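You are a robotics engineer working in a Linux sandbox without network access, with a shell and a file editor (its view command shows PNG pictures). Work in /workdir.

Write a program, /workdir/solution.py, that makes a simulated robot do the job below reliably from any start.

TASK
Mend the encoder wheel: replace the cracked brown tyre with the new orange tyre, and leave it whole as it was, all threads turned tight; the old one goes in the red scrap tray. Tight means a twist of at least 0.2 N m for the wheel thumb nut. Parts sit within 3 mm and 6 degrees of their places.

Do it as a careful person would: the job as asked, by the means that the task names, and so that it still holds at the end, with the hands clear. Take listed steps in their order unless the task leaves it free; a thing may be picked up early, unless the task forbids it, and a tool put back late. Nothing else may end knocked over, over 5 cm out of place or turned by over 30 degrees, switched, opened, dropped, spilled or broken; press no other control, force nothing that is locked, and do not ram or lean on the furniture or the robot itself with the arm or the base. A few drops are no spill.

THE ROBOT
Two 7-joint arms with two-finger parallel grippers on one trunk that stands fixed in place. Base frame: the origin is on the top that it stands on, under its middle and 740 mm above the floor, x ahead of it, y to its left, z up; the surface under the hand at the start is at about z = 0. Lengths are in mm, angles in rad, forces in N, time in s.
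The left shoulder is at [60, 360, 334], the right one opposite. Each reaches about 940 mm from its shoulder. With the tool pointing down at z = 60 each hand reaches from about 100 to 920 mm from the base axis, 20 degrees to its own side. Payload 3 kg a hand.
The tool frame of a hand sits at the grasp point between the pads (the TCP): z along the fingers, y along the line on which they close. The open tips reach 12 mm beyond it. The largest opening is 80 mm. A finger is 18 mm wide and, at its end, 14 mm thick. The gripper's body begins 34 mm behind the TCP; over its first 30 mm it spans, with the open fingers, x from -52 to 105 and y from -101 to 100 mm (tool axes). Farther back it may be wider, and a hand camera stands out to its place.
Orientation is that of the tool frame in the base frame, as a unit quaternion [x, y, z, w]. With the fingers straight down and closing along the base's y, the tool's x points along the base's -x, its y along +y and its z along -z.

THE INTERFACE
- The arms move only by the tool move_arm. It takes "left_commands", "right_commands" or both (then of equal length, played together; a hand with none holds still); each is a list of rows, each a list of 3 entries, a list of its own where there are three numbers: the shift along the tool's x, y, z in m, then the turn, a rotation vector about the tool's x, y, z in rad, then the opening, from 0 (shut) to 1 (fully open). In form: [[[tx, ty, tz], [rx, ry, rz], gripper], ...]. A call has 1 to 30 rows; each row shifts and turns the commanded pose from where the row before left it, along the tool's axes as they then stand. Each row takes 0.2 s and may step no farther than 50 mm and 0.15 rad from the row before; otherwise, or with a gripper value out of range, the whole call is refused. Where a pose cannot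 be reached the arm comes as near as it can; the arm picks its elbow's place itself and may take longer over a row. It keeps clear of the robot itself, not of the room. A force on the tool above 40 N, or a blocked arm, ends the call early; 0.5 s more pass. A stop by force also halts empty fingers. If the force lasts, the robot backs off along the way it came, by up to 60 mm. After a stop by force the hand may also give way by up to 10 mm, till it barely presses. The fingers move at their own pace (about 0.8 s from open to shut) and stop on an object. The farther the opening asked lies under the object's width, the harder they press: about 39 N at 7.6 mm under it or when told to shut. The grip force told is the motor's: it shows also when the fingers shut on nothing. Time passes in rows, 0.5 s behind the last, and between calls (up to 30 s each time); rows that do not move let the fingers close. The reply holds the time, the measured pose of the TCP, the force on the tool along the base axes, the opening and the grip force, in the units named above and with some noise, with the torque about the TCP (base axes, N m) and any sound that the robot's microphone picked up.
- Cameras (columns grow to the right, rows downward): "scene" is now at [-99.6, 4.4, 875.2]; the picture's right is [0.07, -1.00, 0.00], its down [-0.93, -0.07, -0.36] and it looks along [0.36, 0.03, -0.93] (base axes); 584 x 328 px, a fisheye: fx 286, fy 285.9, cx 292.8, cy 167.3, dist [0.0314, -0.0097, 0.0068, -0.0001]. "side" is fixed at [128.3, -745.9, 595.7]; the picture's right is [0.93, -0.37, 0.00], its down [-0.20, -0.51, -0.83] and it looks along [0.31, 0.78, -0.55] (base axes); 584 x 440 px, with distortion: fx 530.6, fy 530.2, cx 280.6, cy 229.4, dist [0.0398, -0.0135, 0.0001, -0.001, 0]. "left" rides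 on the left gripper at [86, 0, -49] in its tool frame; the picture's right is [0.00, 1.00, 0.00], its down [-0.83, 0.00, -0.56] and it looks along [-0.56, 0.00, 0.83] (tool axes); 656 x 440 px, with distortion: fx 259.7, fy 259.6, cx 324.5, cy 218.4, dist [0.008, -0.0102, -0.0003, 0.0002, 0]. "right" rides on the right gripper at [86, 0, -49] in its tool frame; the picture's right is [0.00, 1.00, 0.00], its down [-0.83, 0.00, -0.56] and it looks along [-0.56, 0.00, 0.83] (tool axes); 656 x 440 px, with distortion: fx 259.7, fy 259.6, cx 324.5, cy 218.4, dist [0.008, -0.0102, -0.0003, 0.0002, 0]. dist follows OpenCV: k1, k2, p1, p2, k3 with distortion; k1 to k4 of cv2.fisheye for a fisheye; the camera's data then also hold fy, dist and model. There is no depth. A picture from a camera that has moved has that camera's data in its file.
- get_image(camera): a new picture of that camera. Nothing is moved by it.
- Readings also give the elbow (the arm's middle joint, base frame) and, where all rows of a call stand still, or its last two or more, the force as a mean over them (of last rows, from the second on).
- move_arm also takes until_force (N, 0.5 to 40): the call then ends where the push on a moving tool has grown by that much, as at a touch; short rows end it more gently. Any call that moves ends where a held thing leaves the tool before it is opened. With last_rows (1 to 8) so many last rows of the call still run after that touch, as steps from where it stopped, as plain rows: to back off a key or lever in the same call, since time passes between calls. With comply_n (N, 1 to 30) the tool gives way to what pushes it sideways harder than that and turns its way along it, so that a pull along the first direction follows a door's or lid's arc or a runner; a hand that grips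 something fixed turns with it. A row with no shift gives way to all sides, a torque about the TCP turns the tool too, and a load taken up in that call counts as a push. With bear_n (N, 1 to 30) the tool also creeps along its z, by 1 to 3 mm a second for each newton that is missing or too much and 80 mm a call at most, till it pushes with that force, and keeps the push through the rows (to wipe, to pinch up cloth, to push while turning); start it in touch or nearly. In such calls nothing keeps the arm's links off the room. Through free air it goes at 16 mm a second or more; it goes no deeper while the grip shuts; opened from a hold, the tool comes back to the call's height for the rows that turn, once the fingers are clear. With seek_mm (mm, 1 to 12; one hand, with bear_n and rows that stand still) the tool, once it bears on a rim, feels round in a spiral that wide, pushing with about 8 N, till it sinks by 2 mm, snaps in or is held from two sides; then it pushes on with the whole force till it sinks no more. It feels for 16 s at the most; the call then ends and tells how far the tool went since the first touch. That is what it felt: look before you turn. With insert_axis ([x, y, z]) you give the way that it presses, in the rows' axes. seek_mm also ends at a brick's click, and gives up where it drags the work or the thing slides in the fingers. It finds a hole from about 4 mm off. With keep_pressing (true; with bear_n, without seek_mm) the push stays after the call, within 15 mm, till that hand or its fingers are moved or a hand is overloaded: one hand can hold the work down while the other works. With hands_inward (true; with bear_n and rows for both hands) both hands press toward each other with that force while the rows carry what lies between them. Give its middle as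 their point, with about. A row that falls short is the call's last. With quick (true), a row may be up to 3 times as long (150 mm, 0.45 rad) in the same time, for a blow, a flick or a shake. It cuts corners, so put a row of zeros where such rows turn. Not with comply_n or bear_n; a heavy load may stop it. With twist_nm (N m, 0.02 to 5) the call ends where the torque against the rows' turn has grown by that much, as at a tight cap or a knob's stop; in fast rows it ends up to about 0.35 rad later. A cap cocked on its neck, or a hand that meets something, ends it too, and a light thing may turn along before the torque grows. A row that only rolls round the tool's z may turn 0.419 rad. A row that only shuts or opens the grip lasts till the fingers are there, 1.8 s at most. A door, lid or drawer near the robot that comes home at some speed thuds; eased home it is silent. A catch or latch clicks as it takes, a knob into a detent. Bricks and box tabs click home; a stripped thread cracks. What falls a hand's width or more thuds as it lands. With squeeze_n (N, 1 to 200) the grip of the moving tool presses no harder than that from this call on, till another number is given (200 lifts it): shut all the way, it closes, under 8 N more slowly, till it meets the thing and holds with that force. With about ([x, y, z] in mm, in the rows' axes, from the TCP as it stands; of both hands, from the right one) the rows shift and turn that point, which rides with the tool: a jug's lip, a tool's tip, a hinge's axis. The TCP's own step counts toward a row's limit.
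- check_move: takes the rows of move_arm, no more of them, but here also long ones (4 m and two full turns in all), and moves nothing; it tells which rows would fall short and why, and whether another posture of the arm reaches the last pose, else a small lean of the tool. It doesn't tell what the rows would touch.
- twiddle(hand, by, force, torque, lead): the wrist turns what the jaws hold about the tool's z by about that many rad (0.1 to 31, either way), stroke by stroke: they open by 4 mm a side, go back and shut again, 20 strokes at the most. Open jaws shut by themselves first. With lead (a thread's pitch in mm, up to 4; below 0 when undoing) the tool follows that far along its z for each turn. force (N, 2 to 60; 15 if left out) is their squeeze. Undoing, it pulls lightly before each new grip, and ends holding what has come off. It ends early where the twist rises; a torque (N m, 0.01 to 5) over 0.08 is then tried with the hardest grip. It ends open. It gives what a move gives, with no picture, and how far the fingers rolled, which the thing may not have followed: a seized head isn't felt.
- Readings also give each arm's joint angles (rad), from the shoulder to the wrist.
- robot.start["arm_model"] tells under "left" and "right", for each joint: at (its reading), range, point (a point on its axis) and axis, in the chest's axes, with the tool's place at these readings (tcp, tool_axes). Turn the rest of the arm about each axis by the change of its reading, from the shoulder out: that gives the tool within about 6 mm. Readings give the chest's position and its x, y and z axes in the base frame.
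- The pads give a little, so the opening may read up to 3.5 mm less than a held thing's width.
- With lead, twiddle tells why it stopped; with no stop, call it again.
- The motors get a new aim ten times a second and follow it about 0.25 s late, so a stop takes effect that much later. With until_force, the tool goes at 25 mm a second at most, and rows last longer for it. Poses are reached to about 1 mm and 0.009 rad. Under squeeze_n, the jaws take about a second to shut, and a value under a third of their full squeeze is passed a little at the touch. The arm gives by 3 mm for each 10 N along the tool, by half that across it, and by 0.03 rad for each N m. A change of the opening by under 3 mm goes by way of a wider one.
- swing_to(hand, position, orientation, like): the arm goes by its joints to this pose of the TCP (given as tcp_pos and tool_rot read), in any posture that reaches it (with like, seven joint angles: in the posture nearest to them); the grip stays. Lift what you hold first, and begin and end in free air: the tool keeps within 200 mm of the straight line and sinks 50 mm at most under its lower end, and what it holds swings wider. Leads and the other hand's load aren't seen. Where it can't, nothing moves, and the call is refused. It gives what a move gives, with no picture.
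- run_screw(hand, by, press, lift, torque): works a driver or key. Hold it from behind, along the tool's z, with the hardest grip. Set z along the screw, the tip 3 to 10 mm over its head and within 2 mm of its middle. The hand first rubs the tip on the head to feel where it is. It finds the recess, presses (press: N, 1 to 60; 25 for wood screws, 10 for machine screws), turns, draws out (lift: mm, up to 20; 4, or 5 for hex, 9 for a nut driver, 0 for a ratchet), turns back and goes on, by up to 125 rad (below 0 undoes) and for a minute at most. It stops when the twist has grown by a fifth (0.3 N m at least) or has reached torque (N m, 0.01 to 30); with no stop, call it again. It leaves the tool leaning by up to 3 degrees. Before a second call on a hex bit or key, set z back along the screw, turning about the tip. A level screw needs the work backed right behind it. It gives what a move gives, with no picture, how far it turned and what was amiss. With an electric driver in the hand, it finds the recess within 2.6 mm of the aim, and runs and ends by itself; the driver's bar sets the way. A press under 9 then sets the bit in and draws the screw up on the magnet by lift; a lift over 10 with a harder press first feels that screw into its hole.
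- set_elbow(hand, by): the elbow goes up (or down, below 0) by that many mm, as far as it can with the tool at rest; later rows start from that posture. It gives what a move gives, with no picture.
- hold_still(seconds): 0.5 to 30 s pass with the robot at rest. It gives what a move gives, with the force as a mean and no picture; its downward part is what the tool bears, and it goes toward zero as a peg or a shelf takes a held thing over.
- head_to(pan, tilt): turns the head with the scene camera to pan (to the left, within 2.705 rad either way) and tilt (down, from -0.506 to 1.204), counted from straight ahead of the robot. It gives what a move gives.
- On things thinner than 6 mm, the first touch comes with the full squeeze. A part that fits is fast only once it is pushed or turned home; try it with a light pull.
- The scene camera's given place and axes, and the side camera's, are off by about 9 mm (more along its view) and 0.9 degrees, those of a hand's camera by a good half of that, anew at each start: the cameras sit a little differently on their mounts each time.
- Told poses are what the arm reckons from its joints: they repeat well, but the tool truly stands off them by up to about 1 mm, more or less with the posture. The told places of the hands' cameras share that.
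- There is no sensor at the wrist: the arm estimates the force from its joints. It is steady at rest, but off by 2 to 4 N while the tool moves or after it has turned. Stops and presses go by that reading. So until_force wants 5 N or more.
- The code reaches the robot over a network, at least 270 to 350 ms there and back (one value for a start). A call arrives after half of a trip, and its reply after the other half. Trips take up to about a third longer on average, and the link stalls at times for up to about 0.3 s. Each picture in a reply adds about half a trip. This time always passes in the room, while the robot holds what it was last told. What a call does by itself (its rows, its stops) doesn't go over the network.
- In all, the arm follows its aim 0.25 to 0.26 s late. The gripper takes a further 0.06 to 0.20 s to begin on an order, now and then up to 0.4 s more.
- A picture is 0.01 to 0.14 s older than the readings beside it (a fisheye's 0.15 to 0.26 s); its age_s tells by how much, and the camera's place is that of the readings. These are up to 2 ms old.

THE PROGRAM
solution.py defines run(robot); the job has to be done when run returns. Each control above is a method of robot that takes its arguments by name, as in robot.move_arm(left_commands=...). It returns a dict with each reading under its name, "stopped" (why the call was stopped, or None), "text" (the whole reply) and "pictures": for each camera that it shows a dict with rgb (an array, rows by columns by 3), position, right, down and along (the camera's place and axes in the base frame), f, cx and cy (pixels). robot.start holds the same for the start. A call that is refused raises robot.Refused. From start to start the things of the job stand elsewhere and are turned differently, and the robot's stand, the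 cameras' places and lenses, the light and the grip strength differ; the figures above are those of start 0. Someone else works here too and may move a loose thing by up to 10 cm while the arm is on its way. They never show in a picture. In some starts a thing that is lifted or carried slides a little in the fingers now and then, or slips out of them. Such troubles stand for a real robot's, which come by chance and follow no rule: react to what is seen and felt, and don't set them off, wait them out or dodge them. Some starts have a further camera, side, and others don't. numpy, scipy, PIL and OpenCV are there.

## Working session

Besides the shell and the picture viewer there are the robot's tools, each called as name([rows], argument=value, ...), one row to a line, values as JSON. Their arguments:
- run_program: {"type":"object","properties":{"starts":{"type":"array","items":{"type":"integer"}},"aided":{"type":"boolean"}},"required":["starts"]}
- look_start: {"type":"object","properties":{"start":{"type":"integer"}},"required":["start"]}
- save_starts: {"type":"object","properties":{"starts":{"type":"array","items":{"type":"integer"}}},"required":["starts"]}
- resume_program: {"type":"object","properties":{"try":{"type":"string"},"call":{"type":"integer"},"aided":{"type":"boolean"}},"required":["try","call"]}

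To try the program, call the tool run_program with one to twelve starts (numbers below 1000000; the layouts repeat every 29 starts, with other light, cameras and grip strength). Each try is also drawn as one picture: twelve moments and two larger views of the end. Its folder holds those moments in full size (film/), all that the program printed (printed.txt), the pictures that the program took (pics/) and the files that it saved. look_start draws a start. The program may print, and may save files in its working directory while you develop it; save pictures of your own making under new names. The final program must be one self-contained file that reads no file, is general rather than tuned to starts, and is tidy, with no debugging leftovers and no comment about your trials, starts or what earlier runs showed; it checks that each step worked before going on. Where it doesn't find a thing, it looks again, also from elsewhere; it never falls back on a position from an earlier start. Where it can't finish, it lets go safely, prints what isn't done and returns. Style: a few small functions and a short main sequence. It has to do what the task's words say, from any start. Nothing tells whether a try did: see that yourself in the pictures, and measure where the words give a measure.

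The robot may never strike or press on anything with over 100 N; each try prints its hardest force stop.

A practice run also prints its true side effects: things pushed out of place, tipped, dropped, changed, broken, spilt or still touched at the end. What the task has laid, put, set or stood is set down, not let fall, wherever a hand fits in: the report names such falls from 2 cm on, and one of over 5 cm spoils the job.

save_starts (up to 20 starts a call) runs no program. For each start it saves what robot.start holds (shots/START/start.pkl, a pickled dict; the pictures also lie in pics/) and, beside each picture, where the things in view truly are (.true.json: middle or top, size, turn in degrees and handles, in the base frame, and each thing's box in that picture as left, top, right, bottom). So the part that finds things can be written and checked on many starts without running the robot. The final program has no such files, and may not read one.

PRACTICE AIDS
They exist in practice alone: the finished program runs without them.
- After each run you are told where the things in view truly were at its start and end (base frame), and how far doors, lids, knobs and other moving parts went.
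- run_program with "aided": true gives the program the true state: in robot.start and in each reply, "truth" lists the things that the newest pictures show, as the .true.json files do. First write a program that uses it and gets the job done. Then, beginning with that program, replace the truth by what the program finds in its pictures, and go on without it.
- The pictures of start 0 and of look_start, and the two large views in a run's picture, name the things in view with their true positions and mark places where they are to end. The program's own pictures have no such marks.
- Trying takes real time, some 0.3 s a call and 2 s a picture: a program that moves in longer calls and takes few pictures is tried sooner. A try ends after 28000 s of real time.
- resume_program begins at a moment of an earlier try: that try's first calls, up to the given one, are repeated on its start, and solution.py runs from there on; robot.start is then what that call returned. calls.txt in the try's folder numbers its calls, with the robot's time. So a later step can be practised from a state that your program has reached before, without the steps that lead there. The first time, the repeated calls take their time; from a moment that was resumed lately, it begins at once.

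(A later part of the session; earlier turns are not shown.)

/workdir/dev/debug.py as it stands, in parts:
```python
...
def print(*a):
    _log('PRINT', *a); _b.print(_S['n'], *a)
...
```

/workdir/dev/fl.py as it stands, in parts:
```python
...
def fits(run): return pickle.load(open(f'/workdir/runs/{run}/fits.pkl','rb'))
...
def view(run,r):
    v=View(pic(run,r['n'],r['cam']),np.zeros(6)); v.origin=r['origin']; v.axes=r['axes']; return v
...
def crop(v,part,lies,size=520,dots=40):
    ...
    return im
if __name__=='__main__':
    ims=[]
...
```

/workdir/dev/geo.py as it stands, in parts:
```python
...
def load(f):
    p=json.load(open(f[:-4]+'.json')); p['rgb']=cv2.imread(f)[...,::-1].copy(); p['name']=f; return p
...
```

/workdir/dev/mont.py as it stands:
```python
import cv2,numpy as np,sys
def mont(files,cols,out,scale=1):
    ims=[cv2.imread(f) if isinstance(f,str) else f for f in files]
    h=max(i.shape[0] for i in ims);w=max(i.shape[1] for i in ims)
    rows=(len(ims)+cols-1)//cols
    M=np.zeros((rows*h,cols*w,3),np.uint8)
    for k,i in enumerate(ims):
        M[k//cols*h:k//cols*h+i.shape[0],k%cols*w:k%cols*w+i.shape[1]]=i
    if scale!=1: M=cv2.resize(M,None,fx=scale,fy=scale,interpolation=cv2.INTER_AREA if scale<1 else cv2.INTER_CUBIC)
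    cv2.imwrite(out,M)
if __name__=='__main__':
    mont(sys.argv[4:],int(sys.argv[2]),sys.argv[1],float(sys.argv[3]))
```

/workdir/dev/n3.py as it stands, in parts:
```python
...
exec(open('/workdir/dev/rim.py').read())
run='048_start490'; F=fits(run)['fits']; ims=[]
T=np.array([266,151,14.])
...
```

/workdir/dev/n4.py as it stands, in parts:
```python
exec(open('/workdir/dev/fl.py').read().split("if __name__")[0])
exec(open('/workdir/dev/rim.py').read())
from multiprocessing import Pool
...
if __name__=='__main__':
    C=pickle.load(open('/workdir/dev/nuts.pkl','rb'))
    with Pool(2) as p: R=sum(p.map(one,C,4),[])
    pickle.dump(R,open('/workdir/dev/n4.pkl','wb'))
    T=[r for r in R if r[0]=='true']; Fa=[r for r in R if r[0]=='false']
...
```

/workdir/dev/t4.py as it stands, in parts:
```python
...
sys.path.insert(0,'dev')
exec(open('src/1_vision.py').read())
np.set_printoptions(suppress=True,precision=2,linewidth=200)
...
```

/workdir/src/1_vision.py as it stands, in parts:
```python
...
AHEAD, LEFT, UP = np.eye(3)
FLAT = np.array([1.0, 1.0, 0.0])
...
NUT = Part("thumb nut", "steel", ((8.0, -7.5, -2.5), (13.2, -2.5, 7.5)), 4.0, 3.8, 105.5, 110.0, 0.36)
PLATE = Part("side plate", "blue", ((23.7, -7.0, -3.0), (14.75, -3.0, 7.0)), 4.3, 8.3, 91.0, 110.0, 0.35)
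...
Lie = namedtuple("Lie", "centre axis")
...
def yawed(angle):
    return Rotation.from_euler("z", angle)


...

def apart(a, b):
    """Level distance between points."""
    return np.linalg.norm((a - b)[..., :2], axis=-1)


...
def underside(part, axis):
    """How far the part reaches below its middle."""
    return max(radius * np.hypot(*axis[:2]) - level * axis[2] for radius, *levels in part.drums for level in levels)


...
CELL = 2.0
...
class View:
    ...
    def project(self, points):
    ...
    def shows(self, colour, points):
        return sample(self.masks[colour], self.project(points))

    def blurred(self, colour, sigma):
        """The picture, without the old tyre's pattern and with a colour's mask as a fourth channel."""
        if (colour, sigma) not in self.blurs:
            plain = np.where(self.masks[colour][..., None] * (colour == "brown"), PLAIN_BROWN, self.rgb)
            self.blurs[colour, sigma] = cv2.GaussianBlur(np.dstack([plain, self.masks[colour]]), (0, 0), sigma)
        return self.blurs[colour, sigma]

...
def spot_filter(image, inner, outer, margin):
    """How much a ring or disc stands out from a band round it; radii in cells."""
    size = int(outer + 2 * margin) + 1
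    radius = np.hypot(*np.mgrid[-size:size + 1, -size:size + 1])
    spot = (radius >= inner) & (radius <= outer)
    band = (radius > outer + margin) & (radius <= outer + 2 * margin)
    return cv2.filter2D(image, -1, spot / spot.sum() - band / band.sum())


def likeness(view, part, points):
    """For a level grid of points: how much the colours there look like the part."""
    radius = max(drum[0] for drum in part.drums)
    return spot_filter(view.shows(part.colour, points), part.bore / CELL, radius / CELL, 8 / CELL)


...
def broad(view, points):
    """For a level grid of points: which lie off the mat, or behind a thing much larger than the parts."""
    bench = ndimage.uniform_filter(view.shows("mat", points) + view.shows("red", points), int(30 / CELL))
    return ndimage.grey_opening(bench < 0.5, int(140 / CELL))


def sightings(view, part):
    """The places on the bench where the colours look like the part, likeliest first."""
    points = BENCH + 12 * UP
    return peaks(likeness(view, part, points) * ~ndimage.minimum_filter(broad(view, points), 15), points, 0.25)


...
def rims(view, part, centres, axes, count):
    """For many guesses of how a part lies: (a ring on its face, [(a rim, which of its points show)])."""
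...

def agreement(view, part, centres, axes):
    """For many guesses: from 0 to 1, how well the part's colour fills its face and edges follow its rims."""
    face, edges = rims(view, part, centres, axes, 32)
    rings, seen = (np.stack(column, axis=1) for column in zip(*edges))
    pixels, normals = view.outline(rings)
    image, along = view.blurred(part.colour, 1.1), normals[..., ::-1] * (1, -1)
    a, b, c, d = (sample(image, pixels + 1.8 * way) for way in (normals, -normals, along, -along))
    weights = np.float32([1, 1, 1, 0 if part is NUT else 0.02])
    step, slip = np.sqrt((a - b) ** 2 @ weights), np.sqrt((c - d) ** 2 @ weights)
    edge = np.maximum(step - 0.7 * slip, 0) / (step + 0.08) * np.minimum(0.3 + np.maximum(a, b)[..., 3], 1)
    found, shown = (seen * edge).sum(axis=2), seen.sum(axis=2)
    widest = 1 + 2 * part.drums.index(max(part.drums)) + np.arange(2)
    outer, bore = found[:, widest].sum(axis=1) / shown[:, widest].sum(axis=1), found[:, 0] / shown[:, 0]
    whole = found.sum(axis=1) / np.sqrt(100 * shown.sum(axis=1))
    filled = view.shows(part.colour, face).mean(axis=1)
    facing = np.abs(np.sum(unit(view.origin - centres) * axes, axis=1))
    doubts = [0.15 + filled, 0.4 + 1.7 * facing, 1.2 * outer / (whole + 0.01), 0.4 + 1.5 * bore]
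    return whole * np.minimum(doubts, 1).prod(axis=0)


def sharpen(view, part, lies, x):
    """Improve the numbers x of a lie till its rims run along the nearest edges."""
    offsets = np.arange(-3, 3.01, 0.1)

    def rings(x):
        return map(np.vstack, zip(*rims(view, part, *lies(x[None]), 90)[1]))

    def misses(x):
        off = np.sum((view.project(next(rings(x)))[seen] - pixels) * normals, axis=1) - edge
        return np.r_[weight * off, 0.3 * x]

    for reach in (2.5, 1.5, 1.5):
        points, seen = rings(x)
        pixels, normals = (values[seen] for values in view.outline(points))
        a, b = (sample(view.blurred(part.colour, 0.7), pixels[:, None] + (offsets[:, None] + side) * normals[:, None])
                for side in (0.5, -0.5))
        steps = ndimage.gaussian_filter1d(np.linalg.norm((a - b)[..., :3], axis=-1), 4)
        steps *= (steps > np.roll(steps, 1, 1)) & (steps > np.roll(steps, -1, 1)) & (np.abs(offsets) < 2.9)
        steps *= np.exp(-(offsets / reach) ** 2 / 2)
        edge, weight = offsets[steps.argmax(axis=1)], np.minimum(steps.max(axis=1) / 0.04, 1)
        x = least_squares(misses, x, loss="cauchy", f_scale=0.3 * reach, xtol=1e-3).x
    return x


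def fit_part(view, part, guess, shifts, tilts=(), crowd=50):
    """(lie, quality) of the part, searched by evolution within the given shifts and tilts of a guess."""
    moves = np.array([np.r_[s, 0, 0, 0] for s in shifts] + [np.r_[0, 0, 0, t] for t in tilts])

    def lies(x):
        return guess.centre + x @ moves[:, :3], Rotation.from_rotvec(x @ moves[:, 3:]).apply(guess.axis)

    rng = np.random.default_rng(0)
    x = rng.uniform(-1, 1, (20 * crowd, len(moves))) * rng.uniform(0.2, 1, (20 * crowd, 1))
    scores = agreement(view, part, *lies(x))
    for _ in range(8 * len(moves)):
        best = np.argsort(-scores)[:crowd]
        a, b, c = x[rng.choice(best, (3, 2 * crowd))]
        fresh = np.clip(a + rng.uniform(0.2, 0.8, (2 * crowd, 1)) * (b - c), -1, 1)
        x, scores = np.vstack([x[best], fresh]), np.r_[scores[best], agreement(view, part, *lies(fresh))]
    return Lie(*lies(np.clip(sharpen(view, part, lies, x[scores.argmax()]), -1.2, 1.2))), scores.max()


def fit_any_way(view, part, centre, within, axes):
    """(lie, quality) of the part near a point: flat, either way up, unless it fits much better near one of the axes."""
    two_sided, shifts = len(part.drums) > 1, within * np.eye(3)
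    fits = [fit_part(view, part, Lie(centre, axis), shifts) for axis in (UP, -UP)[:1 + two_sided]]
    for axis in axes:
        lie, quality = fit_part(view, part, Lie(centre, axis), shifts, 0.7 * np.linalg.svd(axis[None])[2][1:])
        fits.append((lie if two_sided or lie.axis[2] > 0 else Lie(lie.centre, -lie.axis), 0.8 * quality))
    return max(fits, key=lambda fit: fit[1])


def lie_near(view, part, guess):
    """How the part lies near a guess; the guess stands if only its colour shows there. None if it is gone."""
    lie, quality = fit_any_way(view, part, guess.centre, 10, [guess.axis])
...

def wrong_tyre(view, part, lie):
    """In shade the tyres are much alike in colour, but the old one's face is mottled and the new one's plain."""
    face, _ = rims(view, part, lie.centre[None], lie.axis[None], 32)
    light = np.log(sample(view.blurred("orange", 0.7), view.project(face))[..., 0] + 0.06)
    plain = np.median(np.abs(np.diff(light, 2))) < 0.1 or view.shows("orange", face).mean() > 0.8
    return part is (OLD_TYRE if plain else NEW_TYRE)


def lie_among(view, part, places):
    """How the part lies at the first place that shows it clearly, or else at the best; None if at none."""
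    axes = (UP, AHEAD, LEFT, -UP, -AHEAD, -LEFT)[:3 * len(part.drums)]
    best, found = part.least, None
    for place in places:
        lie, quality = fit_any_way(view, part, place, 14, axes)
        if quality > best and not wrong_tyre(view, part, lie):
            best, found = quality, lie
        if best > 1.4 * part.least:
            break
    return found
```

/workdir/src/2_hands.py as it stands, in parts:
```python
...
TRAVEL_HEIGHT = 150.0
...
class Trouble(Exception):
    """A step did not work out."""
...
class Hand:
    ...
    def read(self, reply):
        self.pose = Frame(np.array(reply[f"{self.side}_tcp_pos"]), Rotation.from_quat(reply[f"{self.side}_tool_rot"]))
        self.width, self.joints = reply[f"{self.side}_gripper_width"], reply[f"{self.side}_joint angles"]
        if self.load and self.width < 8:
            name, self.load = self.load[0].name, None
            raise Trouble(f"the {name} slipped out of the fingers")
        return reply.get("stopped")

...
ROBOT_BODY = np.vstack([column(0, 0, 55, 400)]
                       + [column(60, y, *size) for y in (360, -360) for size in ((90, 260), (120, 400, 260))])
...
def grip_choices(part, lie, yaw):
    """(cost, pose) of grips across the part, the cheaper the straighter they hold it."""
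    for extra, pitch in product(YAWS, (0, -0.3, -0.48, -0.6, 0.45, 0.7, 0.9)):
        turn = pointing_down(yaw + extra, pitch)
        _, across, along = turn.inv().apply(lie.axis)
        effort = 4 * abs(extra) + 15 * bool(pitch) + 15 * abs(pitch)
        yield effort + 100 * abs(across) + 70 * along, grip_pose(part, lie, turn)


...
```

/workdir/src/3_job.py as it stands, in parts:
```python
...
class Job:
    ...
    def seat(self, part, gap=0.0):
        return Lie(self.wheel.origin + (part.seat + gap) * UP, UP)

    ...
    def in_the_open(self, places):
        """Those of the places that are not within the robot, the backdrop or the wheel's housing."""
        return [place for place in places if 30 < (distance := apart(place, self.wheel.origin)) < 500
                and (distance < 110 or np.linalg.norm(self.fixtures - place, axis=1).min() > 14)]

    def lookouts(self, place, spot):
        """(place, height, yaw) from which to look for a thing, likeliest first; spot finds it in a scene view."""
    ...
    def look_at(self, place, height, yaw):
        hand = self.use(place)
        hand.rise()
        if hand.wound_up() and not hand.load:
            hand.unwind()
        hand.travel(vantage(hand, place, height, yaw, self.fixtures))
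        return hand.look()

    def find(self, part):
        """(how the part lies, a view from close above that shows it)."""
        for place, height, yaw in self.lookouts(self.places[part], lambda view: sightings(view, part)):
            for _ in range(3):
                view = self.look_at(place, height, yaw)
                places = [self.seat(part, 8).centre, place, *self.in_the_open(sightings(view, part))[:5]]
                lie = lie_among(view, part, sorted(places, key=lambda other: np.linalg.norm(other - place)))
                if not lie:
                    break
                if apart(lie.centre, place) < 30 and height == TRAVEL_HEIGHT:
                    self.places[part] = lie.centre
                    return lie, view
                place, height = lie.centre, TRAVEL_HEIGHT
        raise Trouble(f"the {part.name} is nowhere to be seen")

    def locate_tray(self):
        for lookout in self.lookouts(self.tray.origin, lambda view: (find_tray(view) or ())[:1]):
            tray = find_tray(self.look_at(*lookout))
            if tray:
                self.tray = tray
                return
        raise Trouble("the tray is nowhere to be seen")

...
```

View /workdir/dev/a.png

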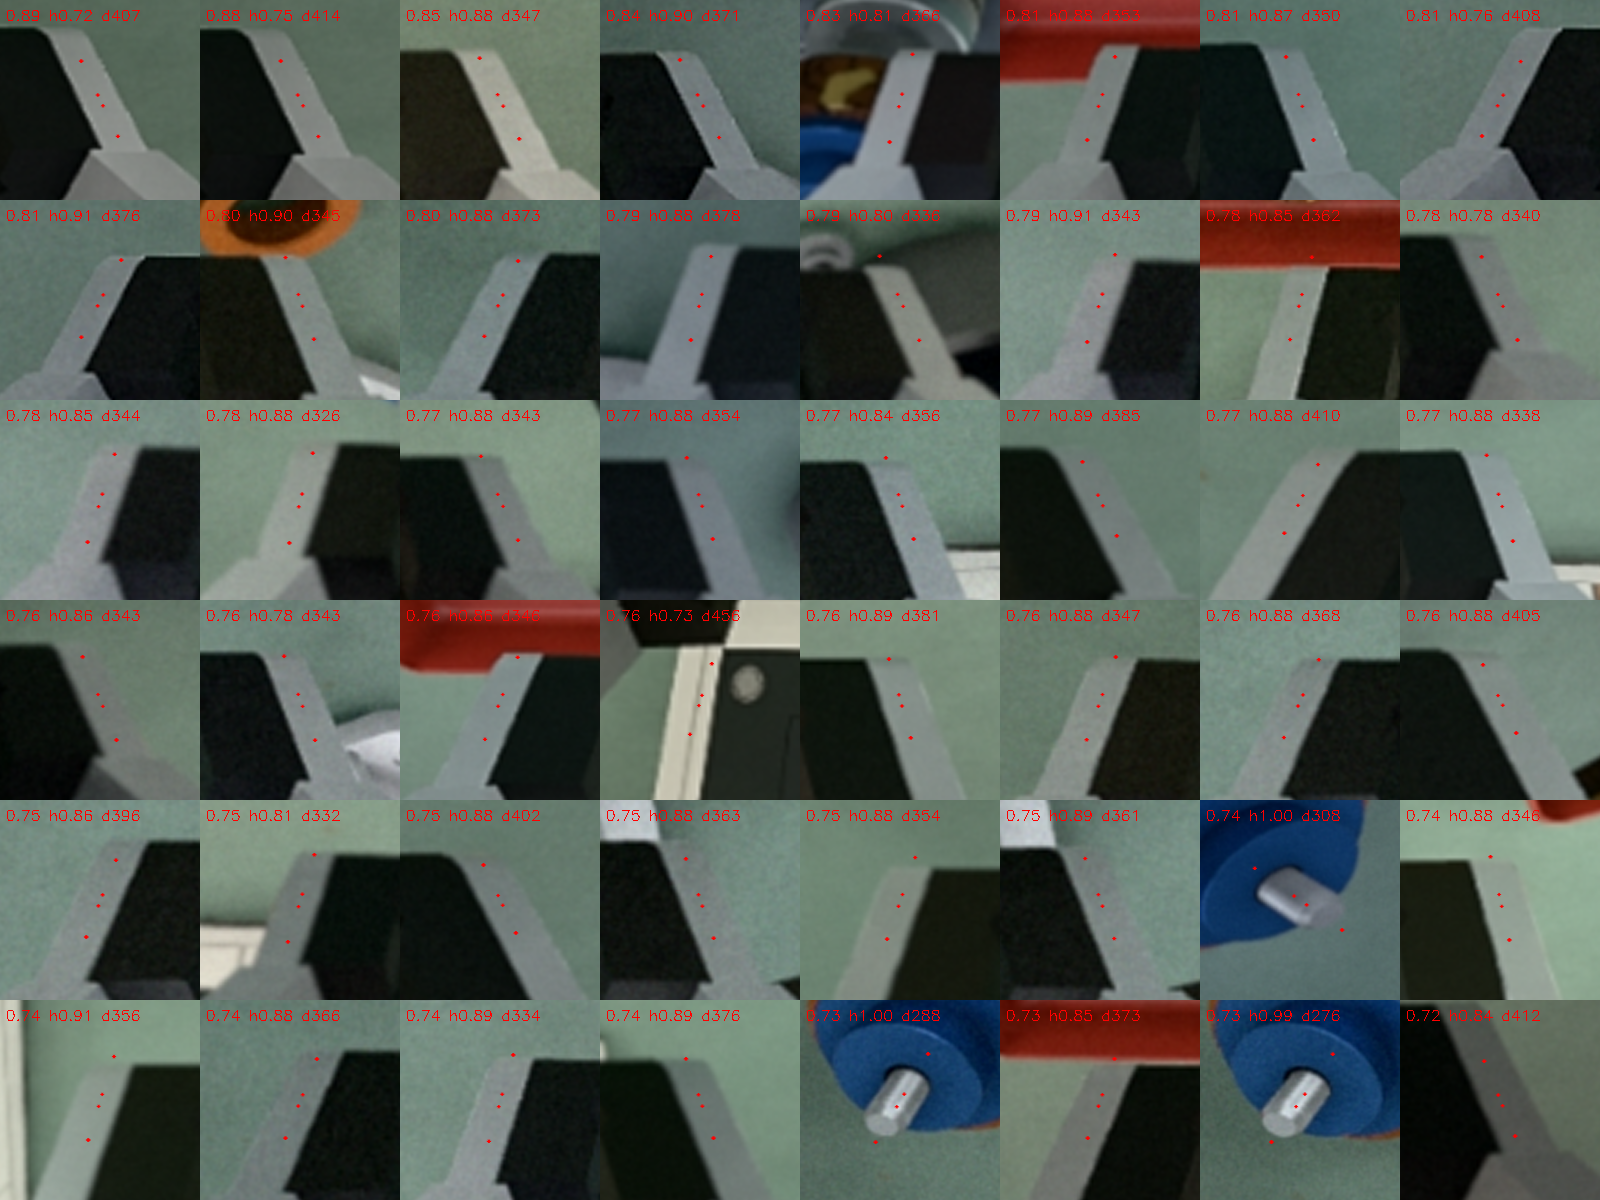

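```bash
cd /workdir && cat > dev/n5.py <<'E'
exec(open('/workdir/dev/fl.py').read().split("if __name__")[0])
exec(open('/workdir/dev/rim.py').read())
from multiprocessing import Pool
cv2.setNumThreads(1)
def ring(view,centre,radius):
    angles = np.linspace(0, 2 * np.pi, 32, endpoint=False)
    return centre + radius*np.column_stack([np.cos(angles), np.sin(angles)]) @ np.linalg.svd((centre - view.origin)[None])[2][1:]
def spot_filter(image, inner, outer, margin):
    size = int(outer + 2 * margin) + 1
    radius = np.hypot(*np.mgrid[-size:size + 1, -size:size + 1])
    spot = (radius >= inner) & (radius <= outer)
    band = (radius > outer + margin) & (radius <= outer + 2 * margin)
    return cv2.filter2D(image, -1, spot / spot.sum() - W*band / band.sum())
def ranks(a):
    global W
    run,r,T=a; v=view(run,r); px=v.project(T)
    if not(15<px[0]<640 and 15<px[1]<320) or r['origin'][2]<180: return None
    out=[]
    for W in (1,1.5,2,3):
        S=[s for s in sightings(v,NUT) if apart(s,np.array([250,0,0]))<500]; out+=[([i for i,s in enumerate(S) if apart(s,T)<15]+[99])[0],len(S)]
    return run,r['n'],T,out
if __name__=='__main__':
    R=pickle.load(open('/workdir/dev/n4.pkl','rb')); Fa=[r for r in R if r[0]=='false' and r[4]>0.3]; L=[]
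    V={}
    for r in Fa:
        k=(r[1],r[2]['n'])
        if k not in V: V={k:view(r[1],r[2])}
        v=V[k]; m=v.shows('mat',ring(v,r[3].centre,23)).mean()
        if m>0.7:
            im=crop(v,PLATE._replace(drums=((30,0,0),)),[r[3]],size=200,dots=2); cv2.putText(im,'%.2f m%.2f d%.0f'%(r[4],m,r[7]),(5,20),0,0.5,(0,0,255),1); L.append((m,im))
    L.sort(key=lambda x:-x[0]); print(len(L)); mont([x[1] for x in L[:32]],8,'/workdir/dev/a.png')
    run='048_start490'; F=fits(run)['fits']; T=np.array([266,151,14.]); C=[]
    for n in (134,138,142,166,189,193,219,223,300,321,426):
        r=[r for r in F if r['n']==n][0]; v=view(run,r); print(n,'%.2f'%v.shows('mat',ring(v,T,23)).mean(),ranks((run,r,T))[3])
    C=[(run,r,np.array(r['truth']['centre'],float)) for run,r in pickle.load(open('/workdir/dev/nuts.pkl','rb'))]
    with Pool(2) as p: Q=[q for q in p.map(ranks,C,4) if q]
    A=np.array([q[3] for q in Q]); print(len(A),(A[:,::2]>0).sum(0),(A[:,::2]>4).sum(0),A[:,1::2].mean(0))
    for q in Q:
        if max(q[3][::2])>2: print(q)
E
time FLOOR=1 python3 dev/n5.py
```

```text
0Traceback (most recent call last):
  File "/workdir/dev/n5.py", line 31, in <module>
    L.sort(key=lambda x:-x[0]); print(len(L)); mont([x[1] for x in L[:32]],8,'/workdir/dev/a.png')
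                                               ~~~~^^^^^^^^^^^^^^^^^^^^^^^^^^^^^^^^^^^^^^^^^^^^^^^
  File "/workdir/dev/mont.py", line 4, in mont
    h=max(i.shape[0] for i in ims);w=max(i.shape[1] for i in ims)
ValueError: max() iterable argument is empty

real	0m7.266s
user	0m6.949s
sys	0m0.120s
```

View /workdir/dev/a.png

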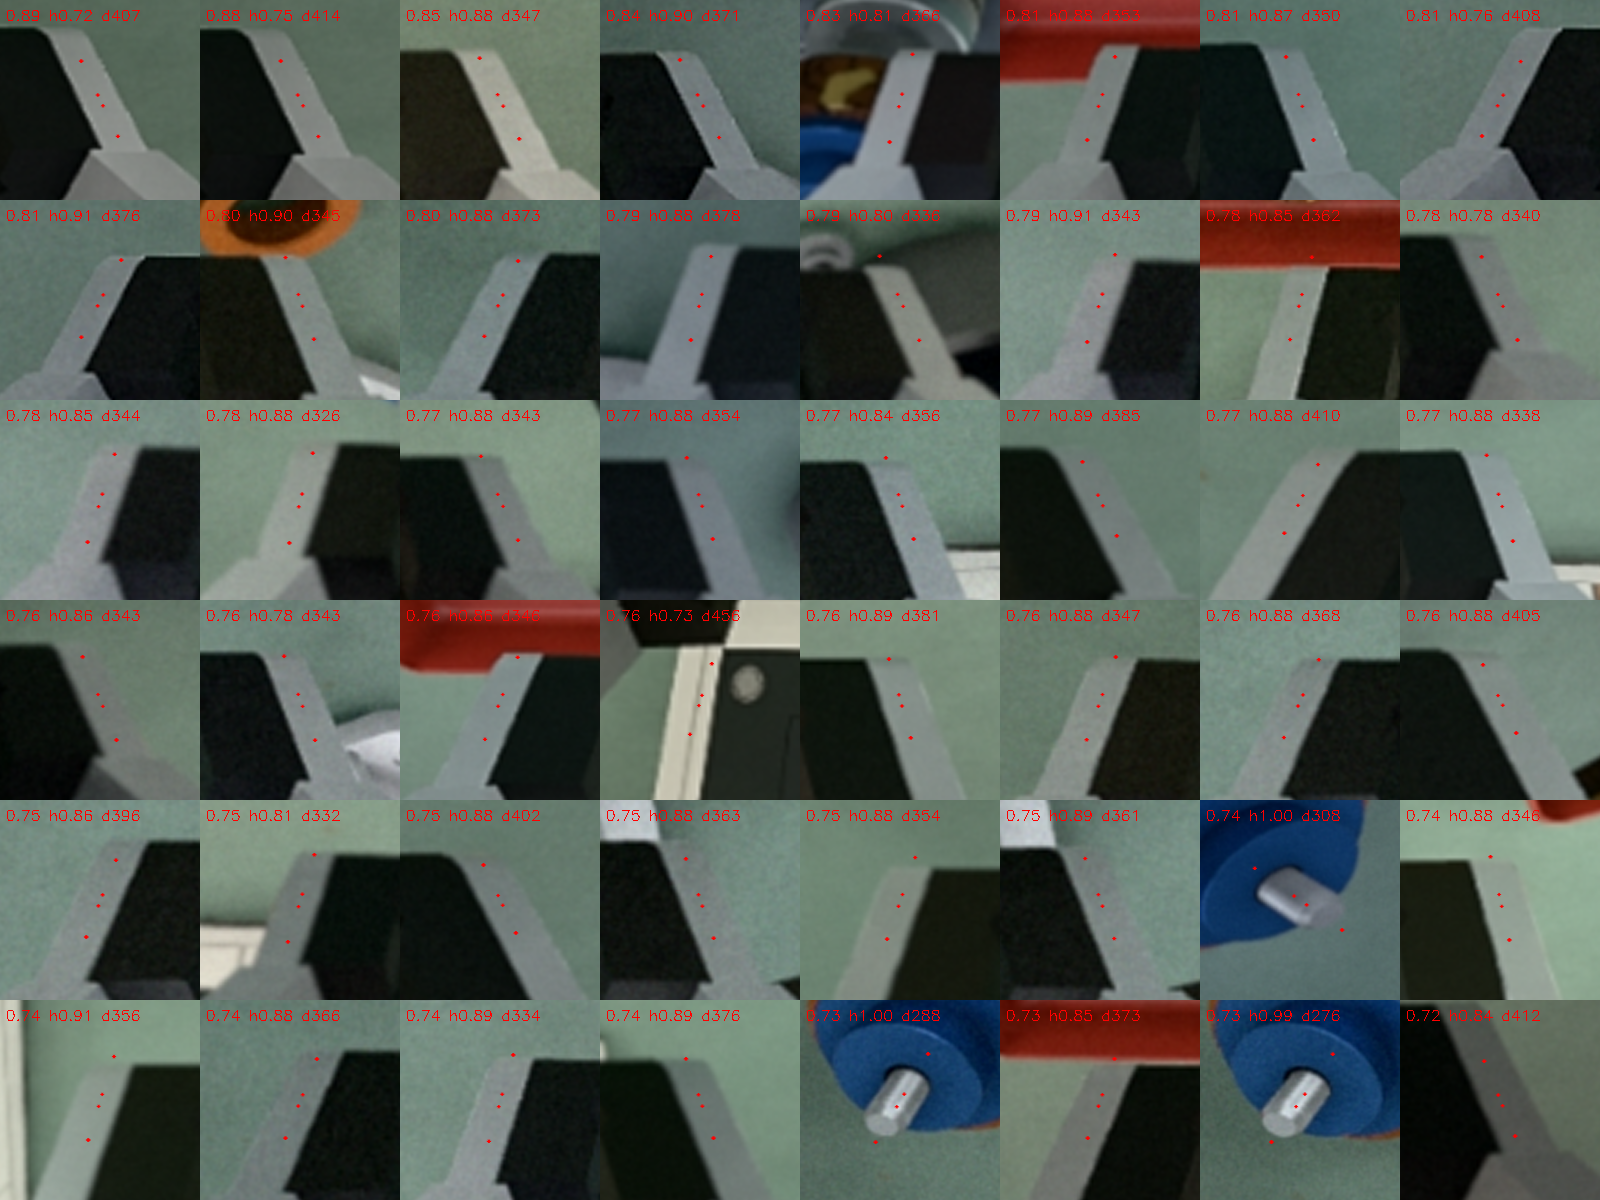

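```bash
cd /workdir && sed -i 's/if m>0.7:/if m>0.5:/; s/print(len(L));/print(len(L),[round(float(x[0]),2) for x in L[:20]]);/' dev/n5.py && time FLOOR=1 python3 dev/n5.py
```

```text
145 [0.67, 0.62, 0.62, 0.61, 0.61, 0.6, 0.59, 0.59, 0.59, 0.59, 0.59, 0.59, 0.59, 0.59, 0.58, 0.58, 0.58, 0.58, 0.58, 0.58]
134 0.96 [6, 19, 1, 14, 1, 12, 1, 8]
138 1.00 [7, 24, 4, 12, 4, 11, 2, 9]
142 1.00 [10, 24, 4, 18, 3, 16, 2, 9]
166 1.00 [5, 18, 2, 14, 2, 13, 1, 10]
189 1.00 [3, 19, 2, 13, 1, 10, 1, 7]
193 1.00 [1, 20, 1, 11, 1, 9, 1, 7]
219 0.71 [2, 21, 1, 12, 0, 8, 0, 7]
223 1.00 [0, 20, 0, 13, 0, 11, 0, 8]
300 1.00 [2, 19, 1, 9, 0, 8, 0, 5]
321 1.00 [5, 16, 2, 12, 1, 12, 1, 7]
426 1.00 [2, 21, 1, 15, 1, 14, 1, 8]
142 [5 2 1 1] [0 0 0 0] [19.81  11.739  8.732  4.535]
('015_start8', 150, array([43., 62.,  8.]), [3, 13, 2, 9, 2, 8, 1, 7])
real	0m33.917s
user	0m45.484s
sys	0m9.066s
```

```bash
cd /workdir && python3 - <<'E'
p='src/1_vision.py'; s=open(p).read()
def rep(a,b):
    global s
    assert s.count(a)==1,a
    s=s.replace(a,b)
rep('''def apart(a, b):''','''def across(axis):
    """Two directions square to an axis."""
    return np.linalg.svd(axis[None])[2][1:]


def apart(a, b):''')
rep('''    def blurred(self, colour, sigma):''','''    def surrounds(self, colour, part, lie):
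        """The share of a colour in a ring round the part."""
        spokes = yawed(np.linspace(0, 2 * np.pi, 32)[:, None]).apply(AHEAD)[:, :2] @ across(lie.centre - self.origin)
        return self.shows(colour, lie.centre + (max(part.drums)[0] + 10) * spokes).mean()

    def blurred(self, colour, sigma):''')
rep('''def spot_filter(image, inner, outer, margin):''','''def spot_filter(image, inner, outer, margin, strictness=1):''')
rep('''spot / spot.sum() - band / band.sum())''','''spot / spot.sum() - strictness * band / band.sum())''')
rep('''    radius = max(drum[0] for drum in part.drums)
    return spot_filter(view.shows(part.colour, points), part.bore / CELL, radius / CELL, 8 / CELL)
''','''    radii = np.array([part.bore, max(part.drums)[0], 8]) / CELL
    return spot_filter(view.shows(part.colour, points), *radii, strictness=2 if part is NUT else 1)
''')
rep('''def agreement(view, part, centres, axes):
    """For many guesses: from 0 to 1, how well the part's colour fills its face and edges follow its rims."""
    face, edges = rims(view, part, centres, axes, 32)
    rings, seen''','''def edge_support(view, part, edges, foreign):
    """For each guess and rim: (how many points lie on edges, how many show); foreign weighs edges of other colours."""
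    rings, seen''')
rep('''np.minimum(0.3 + np.maximum(a, b)[..., 3], 1)
    found, shown = (seen * edge).sum(axis=2), seen.sum(axis=2)
''','''np.minimum(foreign + np.maximum(a, b)[..., 3], 1)
    return (seen * edge).sum(axis=2), seen.sum(axis=2)


def agreement(view, part, centres, axes):
    """For many guesses: from 0 to 1, how well the part's colour fills its face and edges follow its rims."""
    face, edges = rims(view, part, centres, axes, 32)
    found, shown = edge_support(view, part, edges, foreign=0.3)
''')
rep('''def sharpen(view''','''def agreement_on_rim(view, part, centres, axes):
    """Like agreement, for a shiny part that stands on its rim: its faces mirror the mat, and only its back is grey."""
    found, shown = edge_support(view, part, rims(view, part, centres, axes, 32)[1], foreign=1.0)
    (radius, bottom, top), angles = part.drums[-1], np.linspace(-1, 1, 7)[:, None, None]
    back = centres + radius * (np.cos(angles) * UP + np.sin(angles) * np.cross(axes, UP))
    within, beside = (np.mean([view.shows(part.colour, back + level * axes) for level in levels], axis=(0, 1))
                      for levels in ((bottom + 2, top - 2), (-top - 4, top + 4)))
    return found.sum(axis=1) / np.sqrt(80 * shown.sum(axis=1)) * (within - beside)


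def sharpen(view''')
rep('''tilts=(), crowd=50):''','''tilts=(), crowd=50, judge=agreement):''')
rep('''    scores = agreement(view, part, *lies(x))''','''    scores = judge(view, part, *lies(x))''')
rep('''np.r_[scores[best], agreement(view''','''np.r_[scores[best], judge(view''')
rep('''0.7 * np.linalg.svd(axis[None])[2][1:])''','''0.7 * across(axis))''')
rep('''0.8 * quality))
''','''0.8 * quality))
    if part is NUT:
        standing = Lie(centre * FLAT + underside(part, AHEAD) * UP, AHEAD)
        lie, quality = fit_part(view, part, standing, shifts[:2], [np.pi * UP], crowd=100, judge=agreement_on_rim)
        fits.append((lie, quality * (view.surrounds("mat", part, lie) > 0.75)))
''')
rep('''def wrong_tyre(view, part, lie):
    """In shade the tyres are much alike in colour, but the old one's face is mottled and the new one's plain."""
''','''def mistaken(view, part, lie):
    """Wall, leaflet and robot are as grey as the nut, but broad. The old tyre is mottled and the new one plain."""
    if part is NUT:
        return view.surrounds(part.colour, part, lie) > 0.4
''')
rep('not wrong_tyre(','not mistaken(')
open(p,'w').write(s)

p='src/2_hands.py'; s=open(p).read()
rep('''        _, across, along = turn''','''        _, askew, along = turn''')
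rep('100 * abs(across)','100 * abs(askew)')
open(p,'w').write(s)

p='src/3_job.py'; s=open(p).read()
a=s.index('    def find(self, part):'); b=s.index('    def locate_tray')
s=s[:a]+'''    def close_in(self, part, place, height, yaw):
        """Look for the part from here and follow it up: (how it lies, a view from close above that shows it)."""
        for _ in range(3):
            view = self.look_at(place, height, yaw)
            places = [self.seat(part, 8).centre, place, *self.in_the_open(sightings(view, part))[:5]]
            lie = lie_among(view, part, sorted(places, key=lambda other: np.linalg.norm(other - place)))
            if not lie:
                break
            if apart(lie.centre, place) < 30 and height == TRAVEL_HEIGHT:
                self.places[part] = lie.centre
                return lie, view
            place, height = lie.centre, TRAVEL_HEIGHT
        raise Trouble(f"the {part.name} is not seen from here")

    def find(self, part):
        for lookout in self.lookouts(self.places[part], lambda view: sightings(view, part)):
            with suppress(Trouble):
                return self.close_in(part, *lookout)
        raise Trouble(f"the {part.name} is nowhere to be seen")

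'''+s[b:]
open(p,'w').write(s)
E
awk 'length>120' src/*.py
cat > dev/n6.py <<'E'
# false nuts: run the whole lie_among on sightings that are not the nut
exec(open('/workdir/dev/fl.py').read().split("if __name__")[0])
from multiprocessing import Pool
cv2.setNumThreads(1)
def one(a):
    run,r,T=a; v=view(run,r); out=[]
    S=[s for s in sightings(v,NUT) if apart(s,np.array([250,0,0]))<500 and np.linalg.norm(ROBOT_BODY-s,axis=1).min()>14][:5]
    for s in S:
        l,q=fit_any_way(v,NUT,s,14,(UP, AHEAD, LEFT, -UP, -AHEAD, -LEFT))
        out.append((run,r,l,q,v.surrounds('steel',NUT,l),apart(l.centre,T)<15,l.centre[2]-underside(NUT,l.axis)))
    return out
if __name__=='__main__':
    run='048_start490'; F=fits(run)['fits']; T=np.array([266,151,14.])
    C=[(run,[r for r in F if r['n']==n][0],T) for n in (134,138,142,150,166,182,189,300)]
    D=[(run,r,np.array(r['truth']['centre'],float)) for run,r in pickle.load(open('/workdir/dev/nuts.pkl','rb')) if r['origin'][2]>180]
    with Pool(2) as p: R=sum(p.map(one,C+D[::3],1),[])
    pickle.dump(R,open('/workdir/dev/n6.pkl','wb')); ims=[]
    for r in R:
        if r[5] and (r[0]==run or r[3]<0.5): print('true',r[0],r[1]['n'],r[2].centre.round(),r[2].axis.round(2),np.round(r[3:],2))
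    for r in sorted(R,key=lambda r:-r[3]):
        if not r[5] and r[3]>0.34:
            im=crop(view(r[0],r[1]),PLATE._replace(drums=((30,0,0),)),[r[2]],size=200,dots=2); cv2.putText(im,'%.2f s%.2f d%.0f g%.0f'%(r[3],r[4],np.linalg.norm(r[1]['origin']-r[2].centre),r[6]),(5,20),0,0.5,(0,0,255),1); ims.append(im)
    print(len(R),len(ims)); mont(ims[:40],8,'/workdir/dev/a.png')
E
time python3 dev/n6.py
```

```text
true 048_start490 134 [266. 152.  13.] [ 0.97 -0.24  0.  ] [0.63 0.   1.   0.  ]
true 048_start490 138 [264. 147.  13.] [ 0.97 -0.23  0.  ] [0.53 0.   1.   0.  ]
true 048_start490 142 [267. 151.  13.] [ 0.96 -0.26  0.  ] [0.54 0.   1.   0.  ]
true 048_start490 166 [266. 150.  13.] [ 0.94 -0.34  0.  ] [0.6 0.  1.  0. ]
true 048_start490 189 [267. 151.  13.] [ 0.97 -0.25  0.  ] [0.42 0.   1.   0.  ]
true 048_start490 300 [266. 151.  13.] [ 0.96 -0.27  0.  ] [0.49 0.   1.   0.  ]
298 59
real	6m25.393s
user	11m50.275s
sys	0m17.514s
```

View /workdir/dev/a.png

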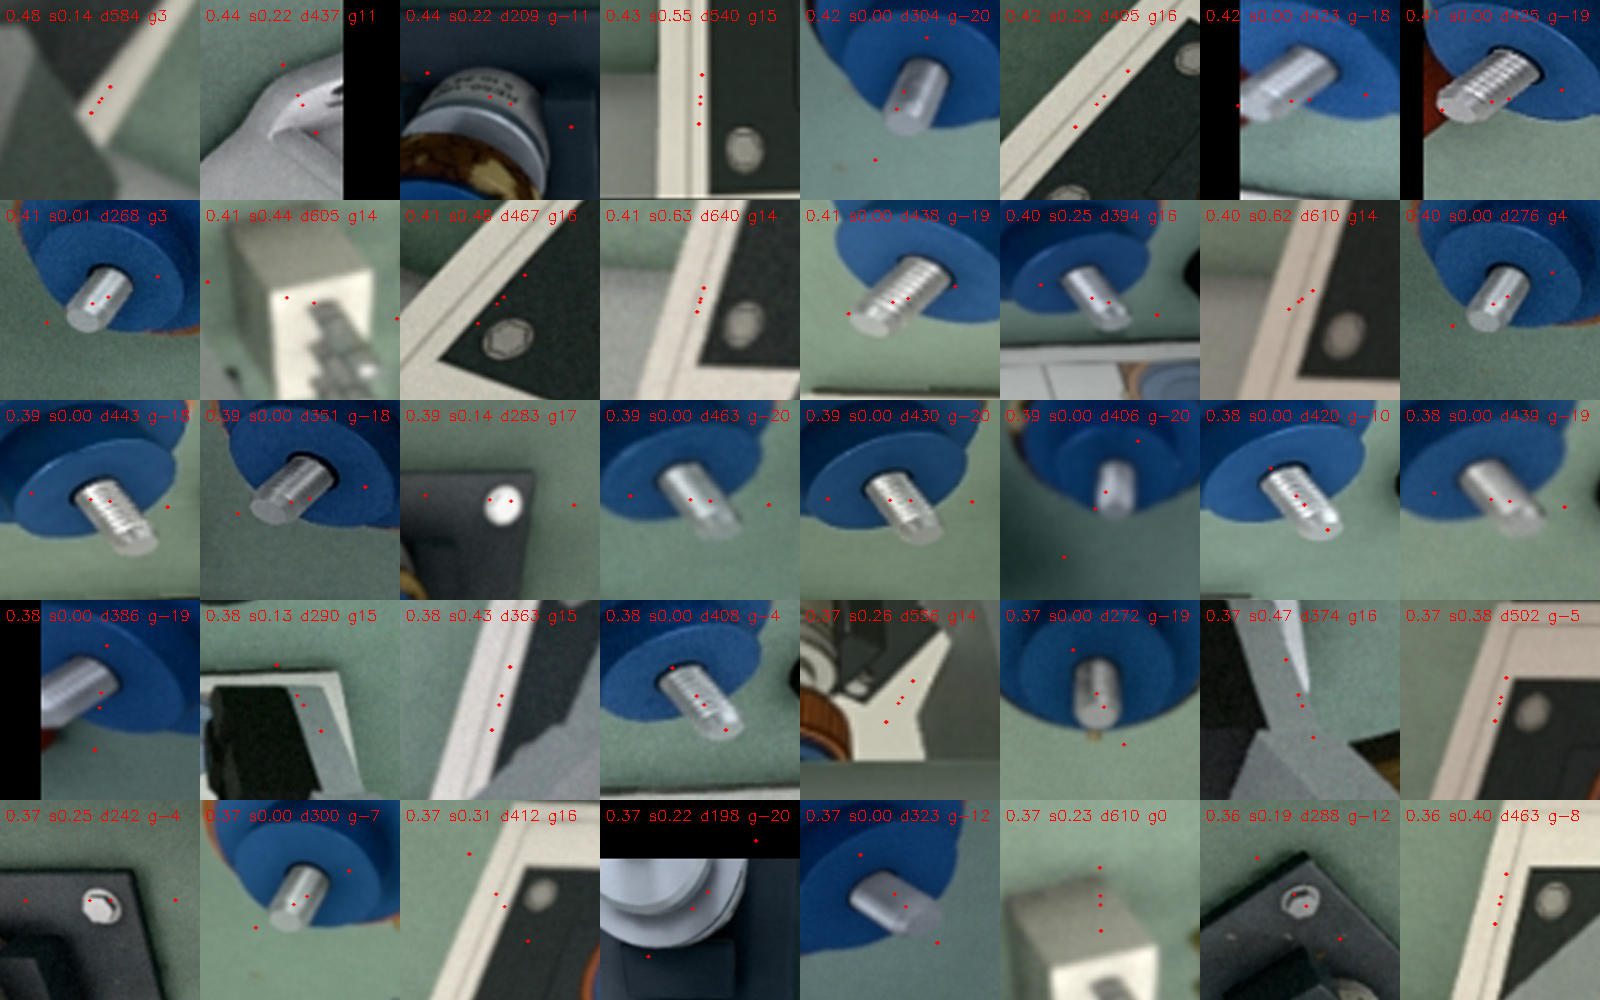

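```bash
cd /workdir && cat > dev/n7.py <<'E'
exec(open('/workdir/dev/fl.py').read().split("if __name__")[0])
import re
from collections import defaultdict
G=defaultdict(list)
for f in sorted(glob.glob('/workdir/runs/0[3-4]*/log.txt')):
    by=defaultdict(list)
    for l in open(f):
        m=re.match(r'(\d+) \d+ FIT (\S+) thumb nut \[([^\]]*)\] \[([^\]]*)\] (\S+) q (\S+)',l)
        if m:
            flat=all(float(x)==0 for x in m[4].split()) or 'any_way' not in m[2]
            by[m[1],m[2].split('<')[-1] if 'any_way' in m[2] or 'genexpr' in m[2] else m[2].split('<')[0]].append((float(m[6])*(1 if flat else 0.8),m[3],m[4],m[5]))
    for (n,who),v in by.items(): G[who].append((*max(v),f.split('/')[3],n))
for k,v in G.items():
    v.sort(); print(k,len(v),np.percentile([x[0] for x in v],[0,1,5,50]))
    if k in('lie_among','lie_near'):
        for x in v[:12]: print('   ',x)
E
python3 dev/n7.py
```

```text
find_nut 54 [0.64  0.645 0.65  0.67 ]
lie_among 236 [0.064 0.249 0.432 0.58 ]
    (0.064, ' 628.87 -159.03   45.6 ', '-2. 48.', 'up', '033_start230', '60')
    (0.072, ' 628.91 -157.21   44.22', '-2. 48.', 'up', '033_start230', '43')
    (0.22400000000000003, ' 222.8  -427.36   28.8 ', '-38.  -0.', 'up', '048_start490', '150')
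    (0.296, '79.53 61.31  3.17', ' 4. 86.', 'up', '048_start490', '134')
    (0.31200000000000006, '203.48 111.78  26.32', ' 7. 64.', 'DOWN', '048_start490', '138')
    (0.36000000000000004, '-58.17 273.2   28.8 ', ' 8. 45.', 'up', '048_start490', '182')
    (0.38, '-77.39 321.48  -0.91', '0. 0.', 'up', '048_start490', '1635')
    (0.384, '-30.46 272.38  26.68', '-36. -43.', 'DOWN', '048_start490', '166')
    (0.392, ' 24.21 513.2   23.09', '-26.  64.', 'up', '048_start490', '1135')
    (0.42400000000000004, '-44.67 272.72  29.64', ' -4. -65.', 'DOWN', '048_start490', '936')
    (0.43, '-70.8  304.8   -0.66', '0. 0.', 'DOWN', '048_start490', '1607')
    (0.43, '269.41  49.79 106.35', '0. 0.', 'up', '033_start230', '424')
lie_near 222 [0.    0.412 0.48  0.56 ]
    (0.0, '224.95   3.3    6.7 ', '0. 0.', 'DOWN', '046_start6176', '283')
    (0.0, '278.42 139.52   5.58', ' -0. -19.', 'up', '047_start6000', '378')
    (0.41, '268.76  49.9  106.77', '0. 0.', 'up', '033_start230', '78')
    (0.42, '268.93  50.69 106.83', '0. 0.', 'up', '032_start132', '42')
    (0.43, '268.6   49.2  107.04', '-0. -0.', 'up', '047_start777013', '42')
    (0.43, '269.09 150.18 106.57', '0. 0.', 'up', '047_start555001', '42')
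    (0.45, '268.48  50.13 107.66', '0. 0.', 'up', '033_start230', '76')
    (0.46, '219.93  99.71 106.08', '0. 0.', 'up', '046_start6069', '42')
    (0.46, '268.55  49.37 107.11', '0. 0.', 'up', '047_start777013', '40')
    (0.48, '169.41  50.28 106.64', '0. 0.', 'up', '048_start432', '43')
    (0.48, '169.46  49.98 106.59', '0. 0.', 'up', '046_start6174', '43')
    (0.48, '268.66 -49.65 106.33', '0. 0.', 'up', '033_start210', '39')
nut_gap 1392 [0.11  0.306 0.36  0.49 ]
lie_in_hand 199 [0.28  0.459 0.54  0.56 ]
```

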